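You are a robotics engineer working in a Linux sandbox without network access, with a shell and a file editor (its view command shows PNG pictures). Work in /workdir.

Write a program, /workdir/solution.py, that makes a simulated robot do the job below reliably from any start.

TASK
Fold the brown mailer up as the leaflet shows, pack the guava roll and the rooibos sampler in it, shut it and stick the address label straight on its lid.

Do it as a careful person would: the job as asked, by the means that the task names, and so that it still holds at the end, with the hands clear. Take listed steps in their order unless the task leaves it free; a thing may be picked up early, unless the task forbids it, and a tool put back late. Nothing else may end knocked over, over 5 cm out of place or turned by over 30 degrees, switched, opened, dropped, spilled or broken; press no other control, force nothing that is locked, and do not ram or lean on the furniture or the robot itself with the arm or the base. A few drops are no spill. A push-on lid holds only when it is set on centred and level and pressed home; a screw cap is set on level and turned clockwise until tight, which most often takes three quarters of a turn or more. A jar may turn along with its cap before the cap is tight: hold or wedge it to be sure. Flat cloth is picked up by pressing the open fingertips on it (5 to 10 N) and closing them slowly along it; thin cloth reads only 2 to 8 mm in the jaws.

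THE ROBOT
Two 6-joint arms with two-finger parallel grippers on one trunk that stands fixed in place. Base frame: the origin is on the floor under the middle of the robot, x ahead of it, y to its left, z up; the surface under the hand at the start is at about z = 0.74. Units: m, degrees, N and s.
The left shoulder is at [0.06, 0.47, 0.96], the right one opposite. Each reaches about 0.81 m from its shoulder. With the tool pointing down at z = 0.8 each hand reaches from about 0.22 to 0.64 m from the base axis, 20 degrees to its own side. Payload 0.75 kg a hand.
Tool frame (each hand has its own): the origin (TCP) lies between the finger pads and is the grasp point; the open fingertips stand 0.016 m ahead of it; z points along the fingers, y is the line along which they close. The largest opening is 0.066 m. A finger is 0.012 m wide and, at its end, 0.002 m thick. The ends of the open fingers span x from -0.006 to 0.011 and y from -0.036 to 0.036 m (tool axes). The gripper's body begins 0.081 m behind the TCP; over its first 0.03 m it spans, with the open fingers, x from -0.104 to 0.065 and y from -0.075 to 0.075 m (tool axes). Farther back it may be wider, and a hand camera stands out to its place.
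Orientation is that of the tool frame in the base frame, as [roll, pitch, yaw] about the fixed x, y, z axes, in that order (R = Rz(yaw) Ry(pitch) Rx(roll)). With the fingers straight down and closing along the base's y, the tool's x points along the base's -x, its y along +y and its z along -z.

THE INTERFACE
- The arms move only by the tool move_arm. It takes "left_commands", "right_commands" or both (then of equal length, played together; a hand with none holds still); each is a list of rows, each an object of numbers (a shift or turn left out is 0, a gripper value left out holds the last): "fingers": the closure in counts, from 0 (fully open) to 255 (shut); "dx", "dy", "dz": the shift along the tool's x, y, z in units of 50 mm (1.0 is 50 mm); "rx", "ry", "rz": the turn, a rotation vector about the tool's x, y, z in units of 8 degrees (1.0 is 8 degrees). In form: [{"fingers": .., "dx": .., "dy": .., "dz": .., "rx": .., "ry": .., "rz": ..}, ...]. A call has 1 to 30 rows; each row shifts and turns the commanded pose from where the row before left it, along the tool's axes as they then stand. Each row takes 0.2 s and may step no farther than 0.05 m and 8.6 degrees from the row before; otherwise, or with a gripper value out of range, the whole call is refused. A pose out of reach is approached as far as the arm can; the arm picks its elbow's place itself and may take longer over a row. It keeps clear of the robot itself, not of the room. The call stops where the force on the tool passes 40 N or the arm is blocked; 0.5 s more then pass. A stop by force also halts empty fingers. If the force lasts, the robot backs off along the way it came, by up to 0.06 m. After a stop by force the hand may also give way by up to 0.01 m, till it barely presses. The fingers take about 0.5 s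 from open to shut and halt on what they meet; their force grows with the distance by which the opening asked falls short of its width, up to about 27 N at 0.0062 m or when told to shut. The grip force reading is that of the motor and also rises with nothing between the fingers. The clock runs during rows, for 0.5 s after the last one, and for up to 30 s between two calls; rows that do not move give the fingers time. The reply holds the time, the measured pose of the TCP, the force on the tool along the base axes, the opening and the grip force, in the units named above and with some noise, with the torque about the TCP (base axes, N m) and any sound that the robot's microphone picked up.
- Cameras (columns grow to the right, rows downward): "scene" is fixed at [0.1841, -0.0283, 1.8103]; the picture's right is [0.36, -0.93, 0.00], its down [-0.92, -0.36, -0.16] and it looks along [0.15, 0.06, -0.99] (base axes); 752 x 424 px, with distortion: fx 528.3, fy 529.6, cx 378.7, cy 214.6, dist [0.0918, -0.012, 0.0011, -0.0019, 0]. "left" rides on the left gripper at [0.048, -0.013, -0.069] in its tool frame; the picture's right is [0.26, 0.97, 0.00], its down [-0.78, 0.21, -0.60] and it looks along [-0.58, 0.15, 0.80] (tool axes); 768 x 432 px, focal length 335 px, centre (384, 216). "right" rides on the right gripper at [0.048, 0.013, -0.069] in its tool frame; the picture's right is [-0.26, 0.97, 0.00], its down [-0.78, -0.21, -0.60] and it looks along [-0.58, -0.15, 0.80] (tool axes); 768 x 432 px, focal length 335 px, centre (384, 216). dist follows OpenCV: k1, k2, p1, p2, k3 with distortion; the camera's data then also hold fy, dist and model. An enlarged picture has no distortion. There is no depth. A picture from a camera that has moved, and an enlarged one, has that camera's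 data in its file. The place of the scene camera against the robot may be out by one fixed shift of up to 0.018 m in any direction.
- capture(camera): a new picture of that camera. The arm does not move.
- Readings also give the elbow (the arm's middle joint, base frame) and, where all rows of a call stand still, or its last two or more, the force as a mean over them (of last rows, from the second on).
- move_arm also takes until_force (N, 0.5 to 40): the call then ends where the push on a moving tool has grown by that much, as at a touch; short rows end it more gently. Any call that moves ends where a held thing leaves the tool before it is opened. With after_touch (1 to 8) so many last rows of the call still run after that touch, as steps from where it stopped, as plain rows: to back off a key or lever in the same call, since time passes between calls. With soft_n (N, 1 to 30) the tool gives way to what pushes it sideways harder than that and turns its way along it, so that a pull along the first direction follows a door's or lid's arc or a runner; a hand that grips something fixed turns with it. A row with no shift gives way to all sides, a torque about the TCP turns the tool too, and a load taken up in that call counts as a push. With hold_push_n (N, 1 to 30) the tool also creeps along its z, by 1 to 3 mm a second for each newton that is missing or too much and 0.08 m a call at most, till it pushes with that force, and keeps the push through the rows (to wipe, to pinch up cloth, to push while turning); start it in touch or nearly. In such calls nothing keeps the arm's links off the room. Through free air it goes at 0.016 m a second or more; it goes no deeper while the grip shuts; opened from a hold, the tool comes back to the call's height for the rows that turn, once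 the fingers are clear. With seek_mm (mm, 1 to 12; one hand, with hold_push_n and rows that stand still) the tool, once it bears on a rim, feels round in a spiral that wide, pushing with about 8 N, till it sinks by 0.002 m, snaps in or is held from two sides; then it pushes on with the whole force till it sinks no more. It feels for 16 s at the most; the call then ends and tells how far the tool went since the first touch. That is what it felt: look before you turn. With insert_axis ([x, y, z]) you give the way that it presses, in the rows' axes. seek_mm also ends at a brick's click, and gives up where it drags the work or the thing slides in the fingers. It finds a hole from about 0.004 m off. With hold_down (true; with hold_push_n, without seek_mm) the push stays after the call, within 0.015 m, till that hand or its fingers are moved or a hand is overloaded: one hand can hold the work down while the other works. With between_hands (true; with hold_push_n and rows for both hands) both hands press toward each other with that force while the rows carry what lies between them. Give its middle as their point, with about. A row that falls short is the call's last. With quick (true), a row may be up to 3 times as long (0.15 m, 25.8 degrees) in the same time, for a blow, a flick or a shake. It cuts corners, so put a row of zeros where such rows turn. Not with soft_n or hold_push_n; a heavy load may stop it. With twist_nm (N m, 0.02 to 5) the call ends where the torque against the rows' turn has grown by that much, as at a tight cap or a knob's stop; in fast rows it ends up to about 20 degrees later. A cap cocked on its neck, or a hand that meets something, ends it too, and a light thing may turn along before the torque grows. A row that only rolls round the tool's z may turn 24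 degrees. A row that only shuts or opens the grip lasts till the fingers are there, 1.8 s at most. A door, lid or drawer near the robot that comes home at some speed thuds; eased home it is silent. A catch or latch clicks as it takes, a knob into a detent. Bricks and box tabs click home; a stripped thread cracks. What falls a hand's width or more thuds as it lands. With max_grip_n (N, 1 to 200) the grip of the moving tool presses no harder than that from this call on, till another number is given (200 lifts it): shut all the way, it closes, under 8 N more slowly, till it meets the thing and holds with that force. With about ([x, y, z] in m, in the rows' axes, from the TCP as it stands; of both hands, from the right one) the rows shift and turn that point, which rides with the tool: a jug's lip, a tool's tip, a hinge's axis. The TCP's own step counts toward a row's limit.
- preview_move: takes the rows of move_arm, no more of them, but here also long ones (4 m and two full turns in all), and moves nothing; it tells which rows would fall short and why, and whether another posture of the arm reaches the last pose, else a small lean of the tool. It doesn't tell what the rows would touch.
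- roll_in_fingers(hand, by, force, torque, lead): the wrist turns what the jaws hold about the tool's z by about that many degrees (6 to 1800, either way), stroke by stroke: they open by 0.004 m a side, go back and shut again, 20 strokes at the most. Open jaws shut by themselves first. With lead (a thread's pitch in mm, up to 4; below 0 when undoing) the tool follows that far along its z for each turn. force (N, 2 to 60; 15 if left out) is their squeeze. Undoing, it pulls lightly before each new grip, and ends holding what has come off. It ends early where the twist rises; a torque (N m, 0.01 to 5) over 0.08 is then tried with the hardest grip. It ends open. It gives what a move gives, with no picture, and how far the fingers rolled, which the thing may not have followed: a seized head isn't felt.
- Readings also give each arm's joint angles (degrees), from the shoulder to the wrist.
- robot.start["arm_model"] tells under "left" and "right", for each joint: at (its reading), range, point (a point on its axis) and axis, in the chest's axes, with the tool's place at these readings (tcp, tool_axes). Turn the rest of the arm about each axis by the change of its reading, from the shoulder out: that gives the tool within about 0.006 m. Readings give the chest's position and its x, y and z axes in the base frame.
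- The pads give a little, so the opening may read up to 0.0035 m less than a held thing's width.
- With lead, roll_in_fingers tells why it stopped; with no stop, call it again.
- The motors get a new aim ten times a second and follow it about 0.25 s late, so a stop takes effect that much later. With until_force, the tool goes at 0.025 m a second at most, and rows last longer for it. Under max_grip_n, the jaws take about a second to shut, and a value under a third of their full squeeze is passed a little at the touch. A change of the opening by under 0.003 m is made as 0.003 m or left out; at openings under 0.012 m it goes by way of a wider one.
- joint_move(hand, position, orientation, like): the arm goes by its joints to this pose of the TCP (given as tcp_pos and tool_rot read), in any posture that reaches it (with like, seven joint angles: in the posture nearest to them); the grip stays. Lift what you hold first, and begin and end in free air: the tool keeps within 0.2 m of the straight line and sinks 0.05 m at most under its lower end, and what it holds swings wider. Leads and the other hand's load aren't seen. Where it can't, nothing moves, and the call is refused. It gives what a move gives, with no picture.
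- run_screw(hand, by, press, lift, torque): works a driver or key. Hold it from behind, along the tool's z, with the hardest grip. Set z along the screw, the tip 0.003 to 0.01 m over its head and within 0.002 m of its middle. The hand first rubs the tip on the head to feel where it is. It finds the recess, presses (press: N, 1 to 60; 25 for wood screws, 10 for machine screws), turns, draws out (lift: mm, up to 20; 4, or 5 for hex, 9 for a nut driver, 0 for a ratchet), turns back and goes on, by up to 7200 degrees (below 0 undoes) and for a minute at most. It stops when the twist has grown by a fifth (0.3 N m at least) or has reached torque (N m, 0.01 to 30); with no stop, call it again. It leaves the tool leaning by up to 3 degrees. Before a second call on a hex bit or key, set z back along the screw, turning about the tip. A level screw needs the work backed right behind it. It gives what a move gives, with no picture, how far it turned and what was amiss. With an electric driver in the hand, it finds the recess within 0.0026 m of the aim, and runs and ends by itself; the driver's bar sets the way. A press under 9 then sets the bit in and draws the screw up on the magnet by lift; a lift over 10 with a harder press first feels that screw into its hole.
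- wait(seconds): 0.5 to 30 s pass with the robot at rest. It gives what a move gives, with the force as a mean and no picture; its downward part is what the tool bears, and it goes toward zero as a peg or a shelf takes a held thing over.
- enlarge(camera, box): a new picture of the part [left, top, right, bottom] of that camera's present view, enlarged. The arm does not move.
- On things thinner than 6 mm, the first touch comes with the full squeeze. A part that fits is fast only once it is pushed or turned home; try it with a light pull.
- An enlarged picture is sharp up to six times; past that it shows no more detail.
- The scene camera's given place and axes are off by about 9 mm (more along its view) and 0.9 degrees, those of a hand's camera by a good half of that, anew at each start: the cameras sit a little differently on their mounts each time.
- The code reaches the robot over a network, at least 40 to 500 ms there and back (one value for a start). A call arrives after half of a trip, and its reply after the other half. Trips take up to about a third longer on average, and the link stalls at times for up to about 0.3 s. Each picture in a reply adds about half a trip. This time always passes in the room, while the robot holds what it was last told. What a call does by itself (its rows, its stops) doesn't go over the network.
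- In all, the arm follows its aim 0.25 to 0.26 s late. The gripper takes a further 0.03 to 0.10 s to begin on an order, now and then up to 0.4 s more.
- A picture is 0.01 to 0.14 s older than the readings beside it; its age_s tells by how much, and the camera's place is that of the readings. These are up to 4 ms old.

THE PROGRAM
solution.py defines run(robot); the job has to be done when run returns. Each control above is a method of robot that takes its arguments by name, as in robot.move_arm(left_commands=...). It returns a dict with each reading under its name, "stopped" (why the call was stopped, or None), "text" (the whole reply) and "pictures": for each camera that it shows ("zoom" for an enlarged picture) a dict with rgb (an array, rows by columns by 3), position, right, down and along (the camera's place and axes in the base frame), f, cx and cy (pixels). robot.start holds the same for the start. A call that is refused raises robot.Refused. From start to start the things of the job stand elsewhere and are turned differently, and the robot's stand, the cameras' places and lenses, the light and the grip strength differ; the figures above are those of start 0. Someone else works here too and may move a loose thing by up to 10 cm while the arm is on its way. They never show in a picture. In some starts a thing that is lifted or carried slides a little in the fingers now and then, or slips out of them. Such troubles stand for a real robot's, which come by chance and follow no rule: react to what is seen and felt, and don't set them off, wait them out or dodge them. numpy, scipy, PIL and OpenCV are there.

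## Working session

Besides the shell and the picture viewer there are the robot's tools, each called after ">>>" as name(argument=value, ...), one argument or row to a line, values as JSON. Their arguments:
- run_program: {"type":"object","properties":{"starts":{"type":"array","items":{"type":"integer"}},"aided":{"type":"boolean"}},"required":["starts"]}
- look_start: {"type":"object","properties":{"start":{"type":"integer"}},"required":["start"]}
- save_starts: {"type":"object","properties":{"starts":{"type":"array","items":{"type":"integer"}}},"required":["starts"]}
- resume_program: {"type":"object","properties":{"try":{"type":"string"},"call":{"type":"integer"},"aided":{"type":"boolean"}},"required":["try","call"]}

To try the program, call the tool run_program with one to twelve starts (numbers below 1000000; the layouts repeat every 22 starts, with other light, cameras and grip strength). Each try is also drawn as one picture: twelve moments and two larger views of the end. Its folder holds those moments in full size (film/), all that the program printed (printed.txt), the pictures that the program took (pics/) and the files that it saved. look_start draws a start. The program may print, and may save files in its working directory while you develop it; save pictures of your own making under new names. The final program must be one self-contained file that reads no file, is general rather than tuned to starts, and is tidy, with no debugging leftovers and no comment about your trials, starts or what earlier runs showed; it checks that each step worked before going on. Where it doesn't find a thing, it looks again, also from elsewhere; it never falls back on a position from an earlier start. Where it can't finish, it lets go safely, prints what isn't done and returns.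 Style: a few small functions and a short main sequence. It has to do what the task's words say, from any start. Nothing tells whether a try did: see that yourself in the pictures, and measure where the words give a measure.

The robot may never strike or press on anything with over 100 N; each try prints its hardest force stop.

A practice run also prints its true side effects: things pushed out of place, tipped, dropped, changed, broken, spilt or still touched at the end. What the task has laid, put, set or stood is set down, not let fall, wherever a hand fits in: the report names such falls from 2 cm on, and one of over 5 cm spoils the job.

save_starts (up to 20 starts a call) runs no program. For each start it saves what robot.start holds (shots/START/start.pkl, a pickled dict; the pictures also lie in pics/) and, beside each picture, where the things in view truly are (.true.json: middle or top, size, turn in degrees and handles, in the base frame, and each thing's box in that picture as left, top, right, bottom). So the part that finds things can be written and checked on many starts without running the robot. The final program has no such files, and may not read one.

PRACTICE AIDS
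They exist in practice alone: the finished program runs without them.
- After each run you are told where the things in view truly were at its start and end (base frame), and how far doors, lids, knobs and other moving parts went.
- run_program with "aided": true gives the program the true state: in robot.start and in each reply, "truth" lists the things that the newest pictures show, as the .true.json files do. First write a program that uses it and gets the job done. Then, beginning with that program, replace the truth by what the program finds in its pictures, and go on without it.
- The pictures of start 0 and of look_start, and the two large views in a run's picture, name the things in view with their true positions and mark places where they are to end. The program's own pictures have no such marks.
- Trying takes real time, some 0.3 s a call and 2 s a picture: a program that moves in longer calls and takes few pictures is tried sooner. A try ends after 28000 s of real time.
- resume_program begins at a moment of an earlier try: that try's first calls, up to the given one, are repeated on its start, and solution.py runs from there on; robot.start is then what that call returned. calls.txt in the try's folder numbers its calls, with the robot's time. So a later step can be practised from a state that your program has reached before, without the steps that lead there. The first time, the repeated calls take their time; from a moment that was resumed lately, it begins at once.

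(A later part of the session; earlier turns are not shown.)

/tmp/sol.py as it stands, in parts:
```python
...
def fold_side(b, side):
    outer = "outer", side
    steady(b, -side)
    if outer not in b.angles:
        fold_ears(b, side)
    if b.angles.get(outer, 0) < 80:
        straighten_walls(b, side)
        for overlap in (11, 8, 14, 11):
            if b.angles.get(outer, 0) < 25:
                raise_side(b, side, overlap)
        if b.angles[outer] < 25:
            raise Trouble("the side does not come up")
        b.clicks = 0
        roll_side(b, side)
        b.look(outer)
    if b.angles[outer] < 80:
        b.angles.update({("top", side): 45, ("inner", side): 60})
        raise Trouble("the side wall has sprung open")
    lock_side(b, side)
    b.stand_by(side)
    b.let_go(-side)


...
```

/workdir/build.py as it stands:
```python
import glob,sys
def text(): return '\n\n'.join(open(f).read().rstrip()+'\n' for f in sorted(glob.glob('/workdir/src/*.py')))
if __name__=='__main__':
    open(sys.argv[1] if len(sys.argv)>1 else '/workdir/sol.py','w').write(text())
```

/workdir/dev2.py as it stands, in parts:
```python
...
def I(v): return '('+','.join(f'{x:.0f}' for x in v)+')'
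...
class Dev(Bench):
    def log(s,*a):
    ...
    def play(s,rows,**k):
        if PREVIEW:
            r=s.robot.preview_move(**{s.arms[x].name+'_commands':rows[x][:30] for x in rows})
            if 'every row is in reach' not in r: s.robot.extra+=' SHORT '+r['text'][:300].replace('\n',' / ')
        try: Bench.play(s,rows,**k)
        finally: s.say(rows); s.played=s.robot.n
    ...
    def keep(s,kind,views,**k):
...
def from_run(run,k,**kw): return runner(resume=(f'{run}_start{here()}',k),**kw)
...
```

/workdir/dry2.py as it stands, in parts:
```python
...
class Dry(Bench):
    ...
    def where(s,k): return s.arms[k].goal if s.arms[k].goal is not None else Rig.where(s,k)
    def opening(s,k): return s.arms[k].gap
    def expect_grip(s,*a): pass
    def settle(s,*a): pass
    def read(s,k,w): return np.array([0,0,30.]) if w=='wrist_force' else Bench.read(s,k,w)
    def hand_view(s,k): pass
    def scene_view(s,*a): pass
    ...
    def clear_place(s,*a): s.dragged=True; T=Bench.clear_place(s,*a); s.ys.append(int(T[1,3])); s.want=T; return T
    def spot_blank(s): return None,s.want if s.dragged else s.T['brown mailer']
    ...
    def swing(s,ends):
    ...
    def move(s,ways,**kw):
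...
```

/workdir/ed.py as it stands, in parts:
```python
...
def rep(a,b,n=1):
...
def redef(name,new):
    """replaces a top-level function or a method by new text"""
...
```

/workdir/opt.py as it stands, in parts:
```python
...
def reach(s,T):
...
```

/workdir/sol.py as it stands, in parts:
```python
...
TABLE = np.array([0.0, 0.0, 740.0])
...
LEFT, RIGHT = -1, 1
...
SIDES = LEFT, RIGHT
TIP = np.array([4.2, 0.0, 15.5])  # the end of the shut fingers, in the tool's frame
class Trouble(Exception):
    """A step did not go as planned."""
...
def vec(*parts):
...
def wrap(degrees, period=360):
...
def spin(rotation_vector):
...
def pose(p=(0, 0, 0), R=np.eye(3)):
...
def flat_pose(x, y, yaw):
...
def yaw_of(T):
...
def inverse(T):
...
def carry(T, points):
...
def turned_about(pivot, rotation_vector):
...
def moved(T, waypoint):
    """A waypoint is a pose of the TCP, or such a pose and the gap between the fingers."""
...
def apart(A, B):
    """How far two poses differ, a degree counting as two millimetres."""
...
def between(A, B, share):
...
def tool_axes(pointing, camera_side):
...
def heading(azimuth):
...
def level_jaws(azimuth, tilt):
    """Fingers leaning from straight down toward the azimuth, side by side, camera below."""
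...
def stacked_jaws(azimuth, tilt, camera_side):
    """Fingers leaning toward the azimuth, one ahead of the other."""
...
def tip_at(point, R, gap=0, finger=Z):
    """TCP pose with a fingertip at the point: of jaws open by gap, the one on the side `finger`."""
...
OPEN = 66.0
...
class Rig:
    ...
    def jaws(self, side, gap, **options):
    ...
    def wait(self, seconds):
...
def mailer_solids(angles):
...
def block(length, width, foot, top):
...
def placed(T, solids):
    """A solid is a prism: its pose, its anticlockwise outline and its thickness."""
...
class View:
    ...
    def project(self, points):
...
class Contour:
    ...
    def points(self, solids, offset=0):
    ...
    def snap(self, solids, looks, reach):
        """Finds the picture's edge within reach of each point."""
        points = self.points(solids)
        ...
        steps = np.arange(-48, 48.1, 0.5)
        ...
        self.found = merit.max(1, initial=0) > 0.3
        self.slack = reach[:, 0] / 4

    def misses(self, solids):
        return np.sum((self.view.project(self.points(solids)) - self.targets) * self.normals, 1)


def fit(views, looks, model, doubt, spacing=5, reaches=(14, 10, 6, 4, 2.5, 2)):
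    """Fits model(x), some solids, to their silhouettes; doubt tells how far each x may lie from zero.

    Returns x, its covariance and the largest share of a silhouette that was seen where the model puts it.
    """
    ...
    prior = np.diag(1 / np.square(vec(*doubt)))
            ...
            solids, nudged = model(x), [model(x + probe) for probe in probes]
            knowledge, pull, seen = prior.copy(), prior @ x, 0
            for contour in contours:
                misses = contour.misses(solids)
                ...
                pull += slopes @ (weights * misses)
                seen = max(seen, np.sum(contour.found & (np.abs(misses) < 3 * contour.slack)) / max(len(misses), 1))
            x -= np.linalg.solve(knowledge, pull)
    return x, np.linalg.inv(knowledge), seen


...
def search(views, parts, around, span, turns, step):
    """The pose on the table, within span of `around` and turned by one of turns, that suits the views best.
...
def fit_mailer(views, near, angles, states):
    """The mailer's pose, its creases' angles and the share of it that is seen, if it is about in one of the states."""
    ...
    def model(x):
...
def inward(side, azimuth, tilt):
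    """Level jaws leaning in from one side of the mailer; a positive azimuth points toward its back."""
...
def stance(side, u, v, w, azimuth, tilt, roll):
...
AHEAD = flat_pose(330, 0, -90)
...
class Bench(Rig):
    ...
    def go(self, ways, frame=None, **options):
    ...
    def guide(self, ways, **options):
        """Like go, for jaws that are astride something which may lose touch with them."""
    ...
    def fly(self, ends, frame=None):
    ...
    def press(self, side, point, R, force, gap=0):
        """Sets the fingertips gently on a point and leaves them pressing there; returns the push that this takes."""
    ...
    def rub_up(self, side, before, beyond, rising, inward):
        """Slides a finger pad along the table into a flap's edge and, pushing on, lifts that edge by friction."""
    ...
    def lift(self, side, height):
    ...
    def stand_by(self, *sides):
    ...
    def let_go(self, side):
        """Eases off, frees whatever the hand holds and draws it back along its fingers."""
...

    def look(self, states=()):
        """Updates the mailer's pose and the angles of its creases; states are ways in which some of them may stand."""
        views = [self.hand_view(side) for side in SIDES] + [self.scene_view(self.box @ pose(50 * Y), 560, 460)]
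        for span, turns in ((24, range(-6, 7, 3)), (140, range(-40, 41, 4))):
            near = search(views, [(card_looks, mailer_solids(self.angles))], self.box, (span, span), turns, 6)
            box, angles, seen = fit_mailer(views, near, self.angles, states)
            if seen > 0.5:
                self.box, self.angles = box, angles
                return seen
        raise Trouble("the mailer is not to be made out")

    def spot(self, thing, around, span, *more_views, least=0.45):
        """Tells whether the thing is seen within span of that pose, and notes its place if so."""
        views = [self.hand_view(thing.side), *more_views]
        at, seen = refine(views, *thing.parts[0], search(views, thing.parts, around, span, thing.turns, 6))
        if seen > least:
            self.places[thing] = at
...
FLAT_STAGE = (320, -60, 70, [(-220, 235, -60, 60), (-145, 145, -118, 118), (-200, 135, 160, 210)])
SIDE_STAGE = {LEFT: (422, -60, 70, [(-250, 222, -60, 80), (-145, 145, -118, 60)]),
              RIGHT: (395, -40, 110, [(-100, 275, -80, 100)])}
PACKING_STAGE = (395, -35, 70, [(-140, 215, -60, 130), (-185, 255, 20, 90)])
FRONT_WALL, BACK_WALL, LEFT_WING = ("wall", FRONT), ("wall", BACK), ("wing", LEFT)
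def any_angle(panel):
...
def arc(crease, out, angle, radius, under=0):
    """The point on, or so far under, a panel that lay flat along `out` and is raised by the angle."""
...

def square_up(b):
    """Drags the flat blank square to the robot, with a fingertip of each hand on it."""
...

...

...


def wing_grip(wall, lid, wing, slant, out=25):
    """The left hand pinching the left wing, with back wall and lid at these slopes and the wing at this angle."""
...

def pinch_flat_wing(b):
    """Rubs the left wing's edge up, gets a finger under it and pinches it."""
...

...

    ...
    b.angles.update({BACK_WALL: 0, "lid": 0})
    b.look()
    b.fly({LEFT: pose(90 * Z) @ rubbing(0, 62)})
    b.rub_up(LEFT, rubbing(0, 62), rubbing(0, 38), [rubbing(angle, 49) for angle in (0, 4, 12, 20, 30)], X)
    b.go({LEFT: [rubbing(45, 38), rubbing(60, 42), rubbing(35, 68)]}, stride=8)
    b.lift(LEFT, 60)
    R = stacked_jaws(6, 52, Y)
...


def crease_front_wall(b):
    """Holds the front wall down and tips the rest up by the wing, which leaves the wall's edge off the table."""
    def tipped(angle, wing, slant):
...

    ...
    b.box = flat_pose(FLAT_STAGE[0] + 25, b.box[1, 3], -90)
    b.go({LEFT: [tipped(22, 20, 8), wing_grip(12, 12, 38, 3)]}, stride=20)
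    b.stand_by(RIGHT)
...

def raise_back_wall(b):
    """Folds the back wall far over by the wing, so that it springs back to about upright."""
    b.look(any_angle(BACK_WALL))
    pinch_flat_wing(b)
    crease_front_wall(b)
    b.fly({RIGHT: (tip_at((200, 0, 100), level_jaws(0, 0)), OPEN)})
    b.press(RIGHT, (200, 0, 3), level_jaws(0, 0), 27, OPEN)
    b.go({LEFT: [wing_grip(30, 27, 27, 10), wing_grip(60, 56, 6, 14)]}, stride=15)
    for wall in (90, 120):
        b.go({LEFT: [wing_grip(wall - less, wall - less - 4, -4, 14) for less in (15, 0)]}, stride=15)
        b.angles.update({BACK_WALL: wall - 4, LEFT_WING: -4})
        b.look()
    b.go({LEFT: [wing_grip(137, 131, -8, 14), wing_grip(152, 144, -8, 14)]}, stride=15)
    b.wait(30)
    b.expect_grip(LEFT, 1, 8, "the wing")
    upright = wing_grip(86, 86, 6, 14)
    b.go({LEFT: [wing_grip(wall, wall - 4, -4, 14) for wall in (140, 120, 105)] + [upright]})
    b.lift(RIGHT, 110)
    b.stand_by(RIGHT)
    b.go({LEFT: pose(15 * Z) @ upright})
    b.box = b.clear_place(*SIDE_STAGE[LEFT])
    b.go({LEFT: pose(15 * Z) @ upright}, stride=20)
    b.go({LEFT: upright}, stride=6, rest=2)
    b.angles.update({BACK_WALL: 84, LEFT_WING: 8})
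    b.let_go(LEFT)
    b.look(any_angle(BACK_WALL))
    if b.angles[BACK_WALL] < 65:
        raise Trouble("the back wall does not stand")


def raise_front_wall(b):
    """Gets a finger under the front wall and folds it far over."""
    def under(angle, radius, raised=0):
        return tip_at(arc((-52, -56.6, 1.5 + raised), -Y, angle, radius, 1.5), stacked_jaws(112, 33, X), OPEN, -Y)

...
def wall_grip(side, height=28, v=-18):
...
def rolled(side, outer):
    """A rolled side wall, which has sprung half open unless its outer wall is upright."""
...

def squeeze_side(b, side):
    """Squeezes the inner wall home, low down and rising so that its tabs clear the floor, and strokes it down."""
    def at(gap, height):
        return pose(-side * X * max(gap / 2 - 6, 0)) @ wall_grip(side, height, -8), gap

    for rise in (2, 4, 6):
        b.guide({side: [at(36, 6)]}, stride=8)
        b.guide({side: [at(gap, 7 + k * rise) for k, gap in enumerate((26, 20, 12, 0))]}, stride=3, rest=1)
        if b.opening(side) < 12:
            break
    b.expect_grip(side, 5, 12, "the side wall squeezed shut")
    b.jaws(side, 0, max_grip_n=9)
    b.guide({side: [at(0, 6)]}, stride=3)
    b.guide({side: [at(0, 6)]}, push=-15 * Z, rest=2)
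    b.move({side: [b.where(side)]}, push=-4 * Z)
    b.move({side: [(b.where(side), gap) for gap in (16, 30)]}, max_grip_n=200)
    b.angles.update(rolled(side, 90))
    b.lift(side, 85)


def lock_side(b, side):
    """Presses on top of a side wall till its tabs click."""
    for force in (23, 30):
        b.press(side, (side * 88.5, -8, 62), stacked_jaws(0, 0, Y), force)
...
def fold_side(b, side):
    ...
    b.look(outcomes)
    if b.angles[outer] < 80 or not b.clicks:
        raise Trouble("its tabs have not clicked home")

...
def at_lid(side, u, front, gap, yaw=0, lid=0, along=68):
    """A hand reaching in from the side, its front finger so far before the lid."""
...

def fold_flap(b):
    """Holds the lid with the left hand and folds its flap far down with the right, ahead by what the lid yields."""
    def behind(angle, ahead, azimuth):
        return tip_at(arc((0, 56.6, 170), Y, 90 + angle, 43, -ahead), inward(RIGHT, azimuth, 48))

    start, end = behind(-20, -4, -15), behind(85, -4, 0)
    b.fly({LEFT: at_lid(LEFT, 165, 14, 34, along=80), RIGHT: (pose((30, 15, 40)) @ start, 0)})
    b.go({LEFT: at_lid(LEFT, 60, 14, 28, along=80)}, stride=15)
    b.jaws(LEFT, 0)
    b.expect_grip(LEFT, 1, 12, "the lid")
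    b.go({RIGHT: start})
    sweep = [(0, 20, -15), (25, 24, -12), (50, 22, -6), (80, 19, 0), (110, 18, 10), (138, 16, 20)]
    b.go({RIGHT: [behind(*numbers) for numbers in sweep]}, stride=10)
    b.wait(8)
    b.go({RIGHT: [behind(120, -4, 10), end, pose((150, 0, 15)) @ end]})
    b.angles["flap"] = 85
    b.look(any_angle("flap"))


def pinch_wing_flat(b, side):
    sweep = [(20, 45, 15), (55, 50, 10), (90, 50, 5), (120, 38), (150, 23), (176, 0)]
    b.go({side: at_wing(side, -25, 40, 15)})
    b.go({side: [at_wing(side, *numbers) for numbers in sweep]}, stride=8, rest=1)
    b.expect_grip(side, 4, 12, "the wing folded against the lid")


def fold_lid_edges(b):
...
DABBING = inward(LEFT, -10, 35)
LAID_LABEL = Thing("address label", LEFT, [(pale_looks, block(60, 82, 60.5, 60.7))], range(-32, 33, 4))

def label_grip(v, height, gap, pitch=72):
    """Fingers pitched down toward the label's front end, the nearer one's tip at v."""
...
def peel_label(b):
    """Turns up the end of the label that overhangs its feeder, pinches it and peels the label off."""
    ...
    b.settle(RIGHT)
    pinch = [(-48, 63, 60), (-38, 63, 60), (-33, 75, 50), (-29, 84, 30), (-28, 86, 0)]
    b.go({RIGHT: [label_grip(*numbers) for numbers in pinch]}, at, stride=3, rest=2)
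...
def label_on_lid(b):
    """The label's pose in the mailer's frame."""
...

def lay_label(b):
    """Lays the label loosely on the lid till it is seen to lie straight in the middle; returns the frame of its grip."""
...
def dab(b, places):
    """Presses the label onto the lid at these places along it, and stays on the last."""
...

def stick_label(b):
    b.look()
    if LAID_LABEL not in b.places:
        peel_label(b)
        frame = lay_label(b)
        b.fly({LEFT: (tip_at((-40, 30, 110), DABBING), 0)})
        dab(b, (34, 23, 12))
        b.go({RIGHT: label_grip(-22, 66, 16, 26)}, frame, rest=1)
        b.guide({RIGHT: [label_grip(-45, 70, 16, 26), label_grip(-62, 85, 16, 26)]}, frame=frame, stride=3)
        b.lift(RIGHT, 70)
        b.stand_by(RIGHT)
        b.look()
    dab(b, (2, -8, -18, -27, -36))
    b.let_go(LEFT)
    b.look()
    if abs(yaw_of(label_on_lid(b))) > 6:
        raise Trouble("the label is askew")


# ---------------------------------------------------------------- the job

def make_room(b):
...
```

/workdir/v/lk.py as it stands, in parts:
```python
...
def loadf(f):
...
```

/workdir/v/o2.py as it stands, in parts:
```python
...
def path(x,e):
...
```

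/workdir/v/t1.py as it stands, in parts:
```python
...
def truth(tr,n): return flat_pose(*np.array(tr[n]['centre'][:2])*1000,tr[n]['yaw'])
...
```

```bash
cd /workdir && cat ed.py
python - <<'E'
from ed import *
rep('''        self.slack = reach[:, 0] / 4
''','''        self.slack = reach[:, 0] / 4
        self.hidden = np.abs(profile[:, 6:-6][:, np.abs(steps) == 4]).min(1, initial=1) < 0.25
''')
rep('''    def misses(self, solids):
        return np.sum((self.view.project(self.points(solids)) - self.targets) * self.normals, 1)
''','''    def misses(self, solids):
        return np.sum((self.view.project(self.points(solids)) - self.targets) * self.normals, 1)

    def share_seen(self, solids):
        """How much of the silhouette is seen in its place; up to half of it may be hidden."""
        seen = self.found & (np.abs(self.misses(solids)) < 3 * self.slack)
        return seen.sum() / max(np.sum(seen | ~self.hidden), len(seen) / 2, 1)
''')
rep('''            knowledge, pull, seen = prior.copy(), prior @ x, 0
''','''            knowledge, pull = prior.copy(), prior @ x
''')
rep('''                seen = max(seen, np.sum(contour.found & (np.abs(misses) < 3 * contour.slack)) / max(len(misses), 1))
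''','')
rep('''    return x, np.linalg.inv(knowledge), seen
''','''    return x, np.linalg.inv(knowledge), max(contour.share_seen(model(x)) for contour in contours)
''')
E
cd v && cat > t_seen.py <<'E'
from lk import *
import random
random.seed(1); rng=np.random.default_rng(0)
fs=sorted(glob.glob('/workdir/runs/074_*/looks/*.pkl')); random.shuffle(fs); fs=sorted(glob.glob('/workdir/runs/074_start234/looks/*.pkl'))+fs
pos=[];neg=[]
for f in fs[int(sys.argv[1]):260:2]:
    d=loadf(f)
    if d['kind']!='look': continue
    box,ang=d['before']; T=d['true']; st=d['args'][0] if d['args'] else ()
    for k in (0,1):
        b0=box@flat_pose(*(heading(rng.uniform(0,360))[:2]*rng.uniform(55,100)*k),rng.uniform(-15,15)*k)
        near=search(d['views'],[(card_looks,mailer_solids(ang))],b0,(24,24),range(-6,7,3),6)
        B,A,seen=fit_mailer(d['views'],near,ang,st)
        (pos if apart(B,T)<14 else neg).append((round(float(seen),2),f[-18:-4].replace('/looks/',':'),round(apart(B,T))))
print(len(pos),sorted(pos)[:10]); print(len(neg),sorted(neg)[-8:])
E
export OMP_NUM_THREADS=1; python t_seen.py 0 & python t_seen.py 1; wait
```

```text
import glob
def rep(a,b,n=1):
    hit=[f for f in glob.glob('/workdir/src/*.py') if a in open(f).read()]
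    assert len(hit)==1,(len(hit),a)
    t=open(hit[0]).read(); assert n==0 or t.count(a)==n,(t.count(a),a); open(hit[0],'w').write(t.replace(a,b))
def redef(name,new):
    """replaces a top-level function or a method by new text"""
    import re
    for f in glob.glob('/workdir/src/*.py'):
        t=open(f).read(); m=re.search(r'^( *)def '+name+r'\(.*\n(?:(?:\1 +.*)?\n)*',t,re.M)
        if m:
            tail=m[0][len(m[0].rstrip('\n')):]; open(f,'w').write(t[:m.start()]+(new.strip('\n')+tail if new else '')+t[m.end():]); return
    raise KeyError(name)
98 [(0.55, '234:0299', 10), (0.59, '223:0675', 6), (0.61, '234:0323', 9), (0.69, '229:0242', 9), (0.74, '234:0269', 2), (0.75, '229:0433', 10), (0.77, '227:0888', 11), (0.77, '231:0306', 5), (0.78, '231:0306', 5), (0.79, '233:0641', 6)]
72 [(0.47, '229:0712', 31), (0.48, '227:0888', 61), (0.49, '228:0716', 76), (0.56, '228:0296', 52), (0.59, '227:0535', 48), (0.6, '227:0210', 45), (0.61, '220:0919', 35), (0.74, '230:0222', 24)]
102 [(0.54, '234:0312', 8), (0.67, '220:0963', 9), (0.75, '223:0513', 5), (0.81, '230:0506', 3), (0.81, '230:0528', 3), (0.82, '231:0338', 5), (0.83, '229:0211', 5), (0.86, '223:0315', 3), (0.86, '228:0213', 4), (0.87, '233:0323', 2)]
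76 [(0.45, '226:0576', 27), (0.46, '227:0678', 52), (0.48, '224:0541', 36), (0.48, '226:0761', 51), (0.49, '224:0278', 42), (0.56, '223:0510', 53), (0.57, '230:0801', 24), (0.77, '235:0307', 22)]
```

```bash
cd /workdir && python - <<'E'
from ed import *
redef('look','''
    def look(self, states=()):
        """Updates the mailer's pose and the angles of its creases; states are ways in which some of them may stand."""
        views = [self.hand_view(side) for side in SIDES] + [self.scene_view(self.box @ pose(50 * Y), 560, 460)]
        fits = []
        for span, turns in ((24, range(-6, 7, 3)), (140, range(-40, 41, 4))):
            near = search(views, [(card_looks, mailer_solids(self.angles))], self.box, (span, span), turns, 6)
            fits.append(fit_mailer(views, near, self.angles, states))
            box, angles, seen = max(fits, key=lambda found: found[2])
            if seen > 0.8:
                break
        if seen < 0.55:
            raise Trouble("the mailer is not to be made out")
        self.box, self.angles = box, angles
        return seen
''')
redef('square_up','''
def drag_blank(b, goal):
    """Drags the flat blank to that pose, with a fingertip of each hand on it."""
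    skew = wrap(yaw_of(b.box) + 90)
    spots = {s: vec(s * 116, 84 if s * skew < 10 else 15, 3) for s in SIDES}
    hands = {s: AHEAD[:3, :3] @ inward(s, 10, 16) for s in SIDES}

    def on_blank(s, at, height=1):
        return tip_at(carry(at, spots[s] + height * Z), hands[s])

    b.swing({s: (on_blank(s, b.box, 110), 0) for s in SIDES})
    pushes = {s: b.press(s, spots[s], b.box[:3, :3].T @ hands[s], 12) for s in SIDES}
    b.move({s: [on_blank(s, between(b.box, goal, k / 4)) for k in (1, 2, 3, 4)] for s in SIDES}, push=pushes, stride=10)
    for _ in range(2):
        lag = {s: (carry(goal, spots[s]) - carry(b.where(s), TIP)) * (X + Y) for s in SIDES}
        b.move({s: [pose(lag[s]) @ b.arms[s].goal] for s in SIDES}, push=pushes, stride=4)
    b.move({s: [pose(3 * Z) @ b.where(s), pose(90 * Z) @ b.where(s)] for s in SIDES})
    b.box = goal
    b.stand_by(*SIDES)


def square_up(b):
    goal = b.clear_place(*FLAT_STAGE)
    for _ in range(3):
        _, b.box = b.spot_blank()
        if apart(b.box, goal) < 14:
            return
        drag_blank(b, goal)
    raise Trouble("the mailer does not come along")
''')
redef('pinch_flat_wing','''
def raised_grip(wall):
    """The grip on the wing while the back wall is raised, with the wing bent to keep the hand clear."""
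    stages = np.array([(12, 12, 38, 3), (30, 27, 27, 10), (60, 56, 6, 14), (75, 71, -4, 14), (120, 116, -4, 14),
                       (137, 131, -8, 14), (152, 144, -8, 14)])
    return wing_grip(*(np.interp(wall, stages[:, 0], column) for column in stages.T))


def at_wing_edge(angle, radius, R):
    return tip_at(arc((-82.3, 182, 1.5), -X, angle, radius), R, OPEN, -X)


def rub_wing_up(b):
    def at(angle, radius):
        tilt = min(2 + 0.6 * angle, 28)
        return pose(-3 * Y) @ at_wing_edge(angle, radius, spin(X * (16 - 0.6 * tilt)) @ stacked_jaws(0, tilt, -Y))

    b.fly({LEFT: (pose(90 * Z) @ at(0, 62), OPEN)})
    b.rub_up(LEFT, at(0, 62), at(0, 38), [at(angle, 49) for angle in (0, 4, 12, 20, 30)], X)
    b.go({LEFT: [at(45, 38), at(60, 42), at(35, 68)]}, stride=8)
    b.lift(LEFT, 60)


def pinch_flat_wing(b):
    """Holds the lid down, rubs the left wing's edge up, gets a finger under it and pinches it."""
    R = stacked_jaws(6, 52, Y)
    b.fly({RIGHT: (tip_at((35, 185, 110), level_jaws(150, 40)), 0)})
    b.press(RIGHT, (35, 185, 4), level_jaws(150, 40), 18)
    b.angles.update({BACK_WALL: 0, "lid": 0})
    b.look()
    for _ in range(3):
        rub_wing_up(b)
        b.fly({LEFT: pose(70 * Z) @ at_wing_edge(15, 68, R)})
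        b.look(any_angle(LEFT_WING))
        if b.angles[LEFT_WING] > 8:
            break
    b.go({LEFT: [at_wing_edge(15, 68, R), at_wing_edge(7, 64, R)]})
    b.go({LEFT: [at_wing_edge(*place, R) for place in ((0, 60), (0, 42), (15, 40), (28, 36), (40, 26))]}, stride=5)
    b.go({LEFT: (wing_grip(0, 0, 45, -4), 0)}, stride=11, rest=2)
    b.expect_grip(LEFT, 1, 8, "the wing")
    b.lift(RIGHT, 50)


def pinch_raised_wing(b):
    grip = raised_grip(b.angles[BACK_WALL] + b.angles["lid"] / 2)
    b.fly({LEFT: (grip @ pose(-70 * Z), 50)})
    b.go({LEFT: grip}, stride=10)
    b.jaws(LEFT, 0)
    b.expect_grip(LEFT, 1, 8, "the wing")
''')
rep('''    b.go({LEFT: [tipped(22, 20, 8), wing_grip(12, 12, 38, 3)]}, stride=20)''','''    b.go({LEFT: [tipped(22, 20, 8), raised_grip(12)]}, stride=20)''')
redef('raise_back_wall','''
def raise_back_wall(b):
    """Folds the back wall far over by the wing, so that it springs back to about upright."""
    b.stand_by(*SIDES)
    b.look(any_angle(BACK_WALL))
    if b.angles[BACK_WALL] < 15 or FRONT_WALL not in b.angles:
        pinch_flat_wing(b)
        crease_front_wall(b)
    else:
        pinch_raised_wing(b)
    b.fly({RIGHT: (tip_at((200, 0, 100), level_jaws(0, 0)), OPEN)})
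    b.press(RIGHT, (200, 0, 3), level_jaws(0, 0), 27, OPEN)
    for wall in (90, 120):
        b.go({LEFT: [raised_grip(angle) for angle in np.linspace(b.angles[BACK_WALL], wall, 6)[1:]]}, stride=15)
        b.angles.update({BACK_WALL: wall - 4, "lid": 0, LEFT_WING: -4})
        with suppress(Trouble):
            b.look()
    b.go({LEFT: [raised_grip(137), raised_grip(152)]}, stride=15)
    b.wait(30)
    b.expect_grip(LEFT, 1, 8, "the wing")
    upright = wing_grip(86, 86, 6, 14)
    b.go({LEFT: [raised_grip(137), raised_grip(120), raised_grip(105), upright]})
    b.lift(RIGHT, 110)
    b.stand_by(RIGHT)
    b.angles.update({BACK_WALL: 84, LEFT_WING: 8})
    b.go({LEFT: pose(15 * Z) @ upright})
    b.box = b.clear_place(*SIDE_STAGE[LEFT])
    b.go({LEFT: pose(15 * Z) @ upright}, stride=20)
    b.go({LEFT: upright}, stride=6, rest=2)
    b.let_go(LEFT)
    b.look(any_angle(BACK_WALL))
    if b.angles[BACK_WALL] < 65:
        raise Trouble("the back wall does not stand")
''')
redef('squeeze_side','''
def squeeze_side(b, side):
    """Squeezes the inner wall home, low down and rising so that its tabs clear the floor, and strokes it down."""
    def at(gap, height):
        return pose(-side * X * max(gap / 2 - 6, 0)) @ wall_grip(side, height, -8), gap

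    for rise in (2, 4, 6):
        b.guide({side: [at(36, 6)]}, stride=8)
        b.guide({side: [at(gap, 7 + k * rise) for k, gap in enumerate((26, 20, 12, 0))]}, stride=3, rest=1)
        if b.opening(side) < 12:
            break
    b.expect_grip(side, 5, 12, "the side wall squeezed shut")
    b.jaws(side, 0, max_grip_n=11)
    b.guide({side: [at(0, 6)]}, stride=3)
    for force, lean in ((14, 0), (21, 5)):
        if not b.clicks:
            leaning = moved(turned_about(vec(side * 90, 0, 35), -side * lean * Y), at(0, 6))
            b.guide({side: [leaning]}, push=-force * Z, swing=2, rest=2)
    b.move({side: [b.where(side)]}, push=-4 * Z)
    b.move({side: [(b.where(side), gap) for gap in (16, 30)]}, max_grip_n=200)
    b.angles.update(rolled(side, 90))
    b.lift(side, 85)
''')
redef('lock_side','''
def lock_side(b, side, outcomes):
    """Presses across the top of a side wall till its tabs have clicked."""
    top, R = vec(side * 88, -8, 62), spin(X * 14) @ inward(side, 0, 0)
    b.fly({side: (tip_at(top + 45 * Z, R), 0)})
    for force in (22, 27):
        b.look(outcomes)
        if b.angles["outer", side] < 75:
            raise Trouble("the side has sprung open")
        b.press(side, top, R, force)
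        b.lift(side, 45)
        if b.clicks:
            return
''')
rep('''    lock_side(b, side)
''','''    lock_side(b, side, outcomes)
''')
rep('''    if b.angles[outer] < 80 or not b.clicks:
        raise Trouble("its tabs have not clicked home")''','''    if b.angles[outer] < 80:
        raise Trouble("its tabs do not hold")''')
redef('at_wing','''
def at_wing(side, angle, gap, yaw=0, ahead=-2, lid=0):
    """The front finger behind a wing that is folded by this angle, or so far ahead of it."""
    out, _, front = arc((82.3, 0, 0), X, angle, 40, -ahead)
    return at_lid(side, out, front, gap, yaw, lid)


def hold_lid(b):
    """Pinches the lid from the left, and turns the mailer square by it."""
    b.fly({LEFT: at_lid(LEFT, 165, 14, 34, along=80)})
    b.go({LEFT: at_lid(LEFT, 49, 14, 28, along=80)}, stride=15)
    b.jaws(LEFT, 0)
    b.expect_grip(LEFT, 1, 12, "the lid")
    b.box = flat_pose(b.box[0, 3], np.clip(b.box[1, 3], *PACKING_STAGE[1:3]), -90)
    b.go({LEFT: at_lid(LEFT, 49, 0, 0, along=80)}, stride=8, swing=2)
    b.look()
''')
redef('fold_flap','''
def fold_flap(b):
    """Folds the flap far down with the right hand, ahead by what the lid yields."""
    def behind(angle, ahead, azimuth):
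        return tip_at(arc((0, 56.6, 170), Y, 90 + angle, 43, -ahead), inward(RIGHT, azimuth, 48))

    start, end = behind(-20, -4, -15), behind(85, -4, 0)
    b.fly({RIGHT: (pose((30, 15, 40)) @ start, 0)})
    b.go({RIGHT: start})
    sweep = [(0, 20, -15), (25, 24, -12), (50, 22, -6), (80, 19, 0), (110, 18, 10), (138, 16, 20)]
    b.go({RIGHT: [behind(*numbers) for numbers in sweep]}, stride=10)
    b.wait(8)
    b.go({RIGHT: [behind(120, -4, 10), end, pose((150, 0, 15)) @ end]})
    b.angles["flap"] = 80
    b.look(any_angle("flap"))
    if b.angles["flap"] < 60:
        raise Trouble("the flap is not folded")
''')
redef('pinch_wing_flat','''
def pinch_wing_flat(b, side):
    sweep = [(5, 50, 15, 10), (30, 60, 13, 16), (60, 64, 10, 12), (90, 58, 5, 6), (120, 42, 0, 0), (150, 24), (176, 0)]
    b.go({side: at_wing(side, -25, 40, 15)})
    b.go({side: [at_wing(side, *numbers) for numbers in sweep]}, stride=8, rest=1)
    b.expect_grip(side, 4, 12, "the wing folded against the lid")
''')
rep('''    b.look()
    fold_flap(b)
''','''    b.look()
    hold_lid(b)
    if b.angles.get("flap", 0) < 60:
        fold_flap(b)
''')
redef('label_grip','''
def label_plane(v, height, pitch=26):
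    return pose((0, v, height), spin(-X * pitch))


def label_grip(v, height, gap, pitch=72, off=(0, 0, 0)):
    """Fingers pitched down toward the label's front end, the nearer one's tip at v; off is the label's slip in them."""
    fingers = tip_at((0, 0, 0), tool_axes(Y, X), gap, -Z)
    return label_plane(v, height, pitch) @ inverse(flat_pose(*off)) @ fingers, gap


def hanging_label(at, droop):
    """A label that is held by its front end, as strips each of which droops a little more."""
    strips = []
    for _ in range(4):
        strips += placed(at @ pose(-10.25 * Y), block(60, 20.5, 0, 0.2))
        at = at @ pose(R=spin(-X * droop)) @ pose(20.5 * Y)
    return strips
''')
rep('''    pinch = [(-48, 63, 60), (-38, 63, 60), (-33, 75, 50), (-29, 84, 30), (-28, 86, 0)]''','''    pinch = [(-48, 63, 60), (-36, 63, 60), (-31, 75, 50), (-27, 83, 30), (-26, 85, 0)]''')
redef('lay_label','''
def label_slip(b):
    """Holds the label over the lid and sees how it sits in the fingers: its shift and its turn."""
    b.go({RIGHT: label_grip(-20, 135, 0, 26)}, stride=15, rest=1)
    b.settle(RIGHT)
    b.fly({LEFT: stance(LEFT, 110, 25, 190, 0, 0, 0)})
    b.go({RIGHT: label_grip(-20, 125, 0, 26)}, stride=5, rest=2)
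    views = [b.hand_view(LEFT), b.scene_view(b.box, 260, 200)]
    held = b.where(RIGHT) @ inverse(label_grip(0, 0, 0, 0)[0])
    x, _, seen = fit(views, pale_looks, lambda x: hanging_label(held @ flat_pose(*x[:3]), 5 + x[3]), (8, 8, 8, 4), 3)
    if seen < 0.5:
        raise Trouble("the fingers do not have the label")
    return x[:3]
''')
redef('stick_label','''
def stick_label(b):
    b.look()
    if LAID_LABEL not in b.places:
        peel_label(b)
        off = label_slip(b)
        b.go({RIGHT: [label_grip(v, height, 0, 26, off) for v, height in ((-16, 92), (-19, 78), (-21, 66))]}, stride=3)
        label_on_lid(b)
        b.fly({LEFT: (tip_at((-40, 30, 110), DABBING), 0)})
        dab(b, (34, 23, 12))
        b.go({RIGHT: label_grip(-21, 66, 16, 26, off)}, rest=1)
        b.guide({RIGHT: [label_grip(-45, 70, 16, 26, off), label_grip(-62, 85, 16, 26, off)]}, stride=3)
        b.lift(RIGHT, 70)
        b.stand_by(RIGHT)
        b.look()
    dab(b, (2, -8, -18, -27, -36))
    b.let_go(LEFT)
    b.look()
    if abs(yaw_of(label_on_lid(b))) > 6:
        raise Trouble("the label is askew")
''')
E
cat dry2.py
```

```text
"""dry run of the integrated program on a perfect robot; clearances by source line, worst over layouts"""
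import sys,pickle,os,traceback
sys.path[:0]=['/workdir','/workdir/v']
import build; open('/workdir/sol.py','w').write(build.text())
import sol; from sol import *
import check; from lay import layout
from scipy.spatial import cKDTree
SRC=open('/workdir/sol.py').read().split('\n'); REP={}
def site():
    fs=[f for f in traceback.extract_stack() if f.filename.endswith('sol.py') and f.name not in('go','fly','move','swing','attempt','lift','<lambda>')]
    return '>'.join(f'{f.name}:{f.lineno}' for f in fs[-2:]),any(f.name=='swing' for f in traceback.extract_stack())
def note(at,what,val,L):
    r=REP.setdefault(at,{}).setdefault(what,{}); r[L]=min(val,r.get(L,1e9))
class Fake:
    class Refused(Exception): pass
    def __init__(s,L): s.start=pickle.load(open(f'/workdir/shots/{L}/start.pkl','rb'))
    def move_arm(s,**k): return s.start
    wait=move_arm
def sdist(P,T,h):
    Q=carry(inverse(T),P); Q[:,:2]=abs(Q[:,:2]); Q-=h; return (np.linalg.norm(np.maximum(Q,0),axis=1)+np.minimum(Q.max(1),0)).min()
class Dry(Bench):
    def __init__(s,L):
        super().__init__(Fake(L)); s.L=L; tr=layout(L); s.T={n:flat_pose(*np.array(t['centre'][:2])*1000,t['yaw']) for n,t in tr.items() if 'centre' in t and 'yaw' in t}; s.dragged=False; s.ys=[]; s.gone=set()
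    def where(s,k): return s.arms[k].goal if s.arms[k].goal is not None else Rig.where(s,k)
    def opening(s,k): return s.arms[k].gap
    def expect_grip(s,*a): pass
    def settle(s,*a): pass
    def read(s,k,w): return np.array([0,0,30.]) if w=='wrist_force' else Bench.read(s,k,w)
    def hand_view(s,k): pass
    def scene_view(s,*a): pass
    def calibrate(s,*a): pass
    def look(s,states=()):
        s.clicks=1
        for n in (states[0] if states else ()): s.angles.setdefault(n,43 if n[0]=='outer' else 0)
    def clear_place(s,*a): s.dragged=True; T=Bench.clear_place(s,*a); s.ys.append(int(T[1,3])); s.want=T; return T
    def spot_blank(s): return None,s.want if s.dragged else s.T['brown mailer']
    def spot(s,thing,*a,**k): s.places[thing]=s.box if thing is LAID_LABEL else s.T[thing.name]; return True
    def swing(s,ends):
        try: Rig.swing(s,ends)
        except Trouble as e:
            for k,end in ends.items():
                T,g=end if isinstance(end,tuple) else (end,s.arms[k].gap); s.feasible(site()[0],k,T); s.arms[k].goal,s.arms[k].gap=T,g
            if 'swing' in str(e): note(site()[0],'FLIP',0,s.L)
    def feasible(s,at,k,T):
        a=s.arms[k]; n='LR'[k>0]
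        try: q=a.joints_for(T)
        except Trouble: q=a.solve(T); note(at,n+'.FAIL',0,s.L)
        l=np.linalg.norm(nudge_of(inverse(T)@a.true_pose(q))[3:]); m=np.minimum(q-JOINT_RANGE[0],JOINT_RANGE[1]-q); m[1:3]+=8
        if l>.1: note(at,n+'.lean',-l,s.L)
        if m.min()<8: note(at,f'{n}.q{m.argmin()}',m.min(),s.L)
        if q[4]<14: note(at,f'{n}.sing',q[4],s.L)
        return True
    def shove(s,side,point,way,lean):
        n=min(('guava roll','rooibos sampler','address label'),key=lambda n:np.linalg.norm(s.T[n][:2,3]-point[:2])); t=s.target; s.target=['feeder' if side>0 else n.split()[0]]
        Bench.shove(s,side,point,way,lean); s.T[n]=pose(way*(.7 if side>0 else 1))@s.T[n]; s.ys.append(f'{n[0]}{np.linalg.norm(way):.0f}'); s.target=t
    def move(s,ways,**kw):
        tr=s.track(ways,25,10); n=len(next(iter(tr.values()))); at,sw=site()
        for i in sorted({*range(n-1,0,-max(1,n//7))}):
            H={k:tr[k][i] if k in tr else (s.arms[k].goal,s.arms[k].gap) for k in s.arms}; C={}
            for k,(T,g) in H.items():
                ok=s.feasible(at,k,T) if k in tr else np.linalg.norm(T[:3,3]-T[:3,2]*199.7-s.arms[k].shoulder)<604
                C[k]={p:P[::3] for p,P in check.cloud(k,T,g,s.arms[k] if ok else None).items()}
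            PP=panel_poses(s.angles); O={'feeder':(s.T['address label']@pose(42*Y),(60,59,75)),'label':(s.T['address label'],(30,41,76)),'guava':(s.T['guava roll'],(63,20,17)),'rooibos':(s.T['rooibos sampler'],(48,23,18))}
            for k in tr:
                nm='LR'[k>0]
                for p,P in C[k].items():
                    fin=p in('f+','f-'); p='f' if fin else p
                    if not fin and P[:,2].min()<10: note(at,f'{nm}.{p}/table',P[:,2].min(),s.L)
                    d=sdist(P,pose((-10,0,0)),(200,900,93))
                    if d<15: note(at,f'{nm}.{p}/plate',d,s.L)
                    if P[:,0].max()>640: note(at,f'{nm}/far',660-P[:,0].max(),s.L)
                    if P[:,2].min()<95:
                        for o,(T,h) in O.items():
                            if o in s.gone or (fin and o in s.target): continue
                            d=sdist(P,T,h)
                            if d<10: note(at,f'{nm}.{p}/{o}',d,s.L)
                    if sw or 'pick' in at or 'pack' in at or 'shove' in at:
                        for name in PANELS:
                            if abs(PP[name]-np.eye(4)).max()<.01 or np.linalg.norm(P.mean(0)-carry(s.box@PP[name],[*np.mean(PANELS[name][3],0),0]))>260: continue
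                            d=check.panel_dist(P,name,s.box@PP[name]).min()
                            if d<14: note(at,f'{nm}.{p}/{check.nm(name)}',d,s.L)
            A,B=(np.vstack(list(C[k].values()))[::2] for k in SIDES); d=cKDTree(A).query(B,distance_upper_bound=30)[0].min()
            if d<20: note(at,'hands',d,s.L)
        try: Rig.move(s,ways,**kw)
        except Trouble as e:
            if 'swing' in str(e): note(at,'FLIP',0,s.L)
            for k in tr: s.arms[k].goal,s.arms[k].gap=tr[k][-1]
sol.balance=lambda v:0; sol.sight_camera=lambda *a,**k:(np.eye(4),)
def one(L):
    REP.clear(); b=Dry(L); lo,hi=map(int,os.environ.get('ST','0-99').split('-'))
    for i,(what,f,*a) in enumerate(STEPS):
        b.target=[o for o in('guava','rooibos','label') if o in what and 'find' not in what]; keep=set(REP)
        if i>hi: break
        try: f(b,*a)
        except Trouble as e: note(what,str(e),0,L)
        b.gone|=set(b.target)
        if i<lo: REP.clear()
    return b.ys,dict(REP)
if __name__=='__main__':
    from multiprocessing import Pool
    Ls=[int(x) for x in sys.argv[1:]] or list(range(22)); R=Pool(2).map(one,Ls); ALL={}
    print(*[f'{L}:{r[0]}' for L,r in zip(Ls,R)] if os.environ.get('YS') else '')
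    for _,r in R:
        for at in r:
            for w in r[at]: ALL.setdefault(at,{}).setdefault(w,{}).update(r[at][w])
    for at in sorted(ALL,key=lambda a:int(a.split(':')[1].split('>')[0]) if ':' in a else 0):
        print(at,*[f"{w}={min(v.values()):.0f}@{min(v,key=v.get)}"+(f'x{len(v)}' if len(v)>1 else '') for w,v in ALL[at].items()])
```

```bash
cd /workdir && python - <<'E'
t=open('dry2.py').read()
t=t.replace("s.angles.setdefault(n,43 if n[0]=='outer' else 0)","s.angles.setdefault(n,43 if n[0]=='outer' else 15 if n[0]=='wing' else 0)")
t=t.replace("sol.balance=lambda v:0;","sol.balance=lambda v:0; sol.fit=lambda *a:(np.zeros(4),0,1);")
t=t.replace("def clear_place(s,*a): s.dragged=True; T=","def clear_place(s,*a): T=").replace("def spot_blank(s): return None,s.want if s.dragged else s.T['brown mailer']","def spot_blank(s): return None,s.box if s.box is getattr(s,'want',0) else s.T['brown mailer']")
open('dry2.py','w').write(t)
t=open('dev2.py').read()
t=t.replace("            if 'every row is in reach' not in r:","            if 'click' in r['text']: s.clicks+=1; s.robot.extra+=' (preview heard click)'\n            if 'every row is in reach' not in r:")
t+='''
_slip=sol.label_slip
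def slip_(b):
    x=None
    try: x=_slip(b); return x
    finally:
        b.keep('slip',b.recent[-2:],box=b.box,x=x); t=b.robot.truth.get('address label')
        b.log('SLIP',x,*(['true',I([*carry(inverse(b.box),np.array(t['centre'])*1000-TABLE),wrap(t['yaw']-yaw_of(b.box)),t['tilt']])] if t else []))
sol.label_slip=slip_
'''
open('dev2.py','w').write(t)
E
OMP_NUM_THREADS=1 ST=2-14 python dry2.py 1 2 8 13 17 21 | cut -c1-220
```

```text
raise_back_wall:1053>pinch_flat_wing:1015 L.rail/guava=5@13x2
raise_back_wall:1053>pinch_flat_wing:1010 L.q5=6@8x3
raise_back_wall:1053>pinch_flat_wing:1016 L.q5=7@8x3
raise_front_wall:1091 R.rail/plate=13@13x6
raise_front_wall:1093 hands=16@13x6
raise_front_wall:1095 hands=16@13x6
squeeze_side:1234>guide:756 hands=16@2x6
fold_side:1270>fold_ears:1158 L.cam/rooibos=9@2
fold_side:1270>fold_ears:1160 L.cam/rooibos=9@2
pack:1355 L.f/wallf=4@1x6
fold_lid_edges:1419>fold_flap:1395 R.f/flap=5@13x6
shut_lid:1447 R.sing=12@17x6
peel_label:1489>shove:918 R.f/plate=13@1 R.f/label=6@13x2
peel_label:1489>shove:919 R.f/label=6@13x2
stick_label:1533>peel_label:1498 R.f/plate=8@1x2 R.f/feeder=7@2x6
stick_label:1539 hands=18@17x6
stick_label:1540>guide:756 R.rail/plate=10@13x6
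stick_label:1541 R.rail/plate=11@13x6
stick_label:1542>stand_by:796 hands=13@17x6
```

```bash
cd /workdir && cat > solution.py <<'E'
import sys; sys.path.insert(0,'/workdir')
import dev2
from dev2 import *
dev2.SPLIT=('pinch_wing_flat',)
run=from_run('071',12)
E
```

```text
(no output)
```

>>> resume_program(
  try="071_start112",
  call=713,
  aided=true,
)

```text
start 112: the program ran to its end; ended at 1103 s after 243 calls; force stops 0; side effects: none; picture: runs/075_start112/film.png
truly, at the start (base frame, m): brown mailer middle [0.355, -0.009, 0.741], turned -117.0 degrees; guava roll middle [0.417, 0.327, 0.748], turned 60.0 degrees; brown mailer inside top [0.359, -0.011, 0.743], turned -117.0 degrees; rooibos sampler middle [0.297, 0.241, 0.749], turned -104.0 degrees; address label middle [0.305, -0.417, 0.815], turned -74.0 degrees; brown mailer right outer wall middle [0.299, -0.119, 0.741], turned to -0.0 degrees (shut 90.0, open 0.0); brown mailer right front ear middle [0.227, -0.072, 0.741], turned to -0.0 degrees (shut 90.0, open 0.0); brown mailer right wall top middle [0.284, -0.148, 0.741], turned to 0.0 degrees (shut 90.0, open 0.0); brown mailer left front ear middle [0.333, 0.132, 0.741], turned to -0.0 degrees (shut 90.0, open 0.0); brown mailer right inner wall middle [0.269, -0.176, 0.741], turned to 0.0 degrees (shut 90.0, open 0.0); brown mailer left outer wall middle [0.412, 0.1, 0.741], turned to -0.0 degrees (shut 90.0, open 0.0); brown mailer right back ear middle [0.378, -0.15, 0.741], turned to 0.0 degrees (shut 90.0, open 0.0); brown mailer front wall middle [0.279, 0.03, 0.741], turned to 0.0 degrees (shut 90.0, open 0.0); brown mailer left wall top middle [0.427, 0.129, 0.741], turned to 0.0 degrees (shut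 90.0, open 0.0); brown mailer left inner wall middle [0.442, 0.158, 0.741], turned to 0.0 degrees (shut 90.0, open 0.0); brown mailer back wall middle [0.432, -0.049, 0.741], turned to -0.0 degrees (shut 90.0, open 0.0)
truly, at the end (base frame, m): brown mailer middle [0.43, 0.014, 0.741], turned -90.0 degrees; address label middle [0.305, -0.417, 0.815], turned -74.0 degrees; brown mailer right wall top middle [0.43, -0.077, 0.801], turned to 82.5 degrees (shut 90.0, open 0.0); brown mailer left wall top middle [0.431, 0.104, 0.801], turned to 85.7 degrees (shut 90.0, open 0.0); brown mailer right lid wing middle [0.427, -0.063, 0.816], turned to 103.2 degrees (shut 90.0, open 0.0); brown mailer left lid wing middle [0.428, 0.091, 0.816], turned to 103.2 degrees (shut 90.0, open 0.0); brown mailer right outer wall middle [0.43, -0.08, 0.771], turned to 89.6 degrees (shut 90.0, open 0.0); brown mailer left outer wall middle [0.431, 0.107, 0.771], turned to 89.6 degrees (shut 90.0, open 0.0); brown mailer right inner wall middle [0.43, -0.073, 0.772], turned to 96.7 degrees (shut 90.0, open 0.0); brown mailer left front ear middle [0.4, 0.104, 0.769], turned to 89.5 degrees (shut 90.0, open 0.0); brown mailer left inner wall middle [0.431, 0.1, 0.772], turned to 93.6 degrees (shut 90.0, open 0.0); label feeder middle [0.345, -0.405, 0.777], turned -74.0 degrees; brown mailer tuck flap middle [0.372, 0.014, 0.856], turned to 55.9 degrees (shut 90.0, open 0.0); brown mailer lid middle [0.441, 0.014, 0.833], turned to 53.0 degrees (shut 90.0, open 0.0); brown mailer front wall middle [0.374, 0.014, 0.771], turned to 90.9 degrees (shut 90.0, open 0.0); white plug middle [0.274, 0.466, 0.746], turned -179.0 degrees
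truly, parts that move: brown mailer right outer wall turns from 90 (shut) to 0 (open) degrees: -0 at the start, -0 to 89.6 on the way, 89.6 at the end; brown mailer right front ear turns from 90 (shut) to 0 (open) degrees: -0 at the start, -0 to 89.5 on the way, 89.5 at the end; brown mailer right wall top turns from 90 (shut) to 0 (open) degrees: 0 at the start, 0 to 82.5 on the way, 82.5 at the end; brown mailer left front ear turns from 90 (shut) to 0 (open) degrees: -0 at the start, -0 to 89.5 on the way, 89.5 at the end; brown mailer right inner wall turns from 90 (shut) to 0 (open) degrees: 0 at the start, 0 to 96.8 on the way, 96.7 at the end; brown mailer left outer wall turns from 90 (shut) to 0 (open) degrees: -0 at the start, -0 to 89.6 on the way, 89.6 at the end; brown mailer right back ear turns from 90 (shut) to 0 (open) degrees: 0 at the start, 0 to 89.5 on the way, 89.5 at the end; brown mailer front wall turns from 90 (shut) to 0 (open) degrees: 0 at the start, 0 to 91.3 on the way, 90.9 at the end
822 Trying to shut the lid: the lid does not stay shut
864 Trying to shut the lid: the lid does not stay shut
906 Trying to shut the lid: the lid does not stay shut
948 Trying to shut the lid: the lid does not stay shut
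FAILED 13 shut the lid
```

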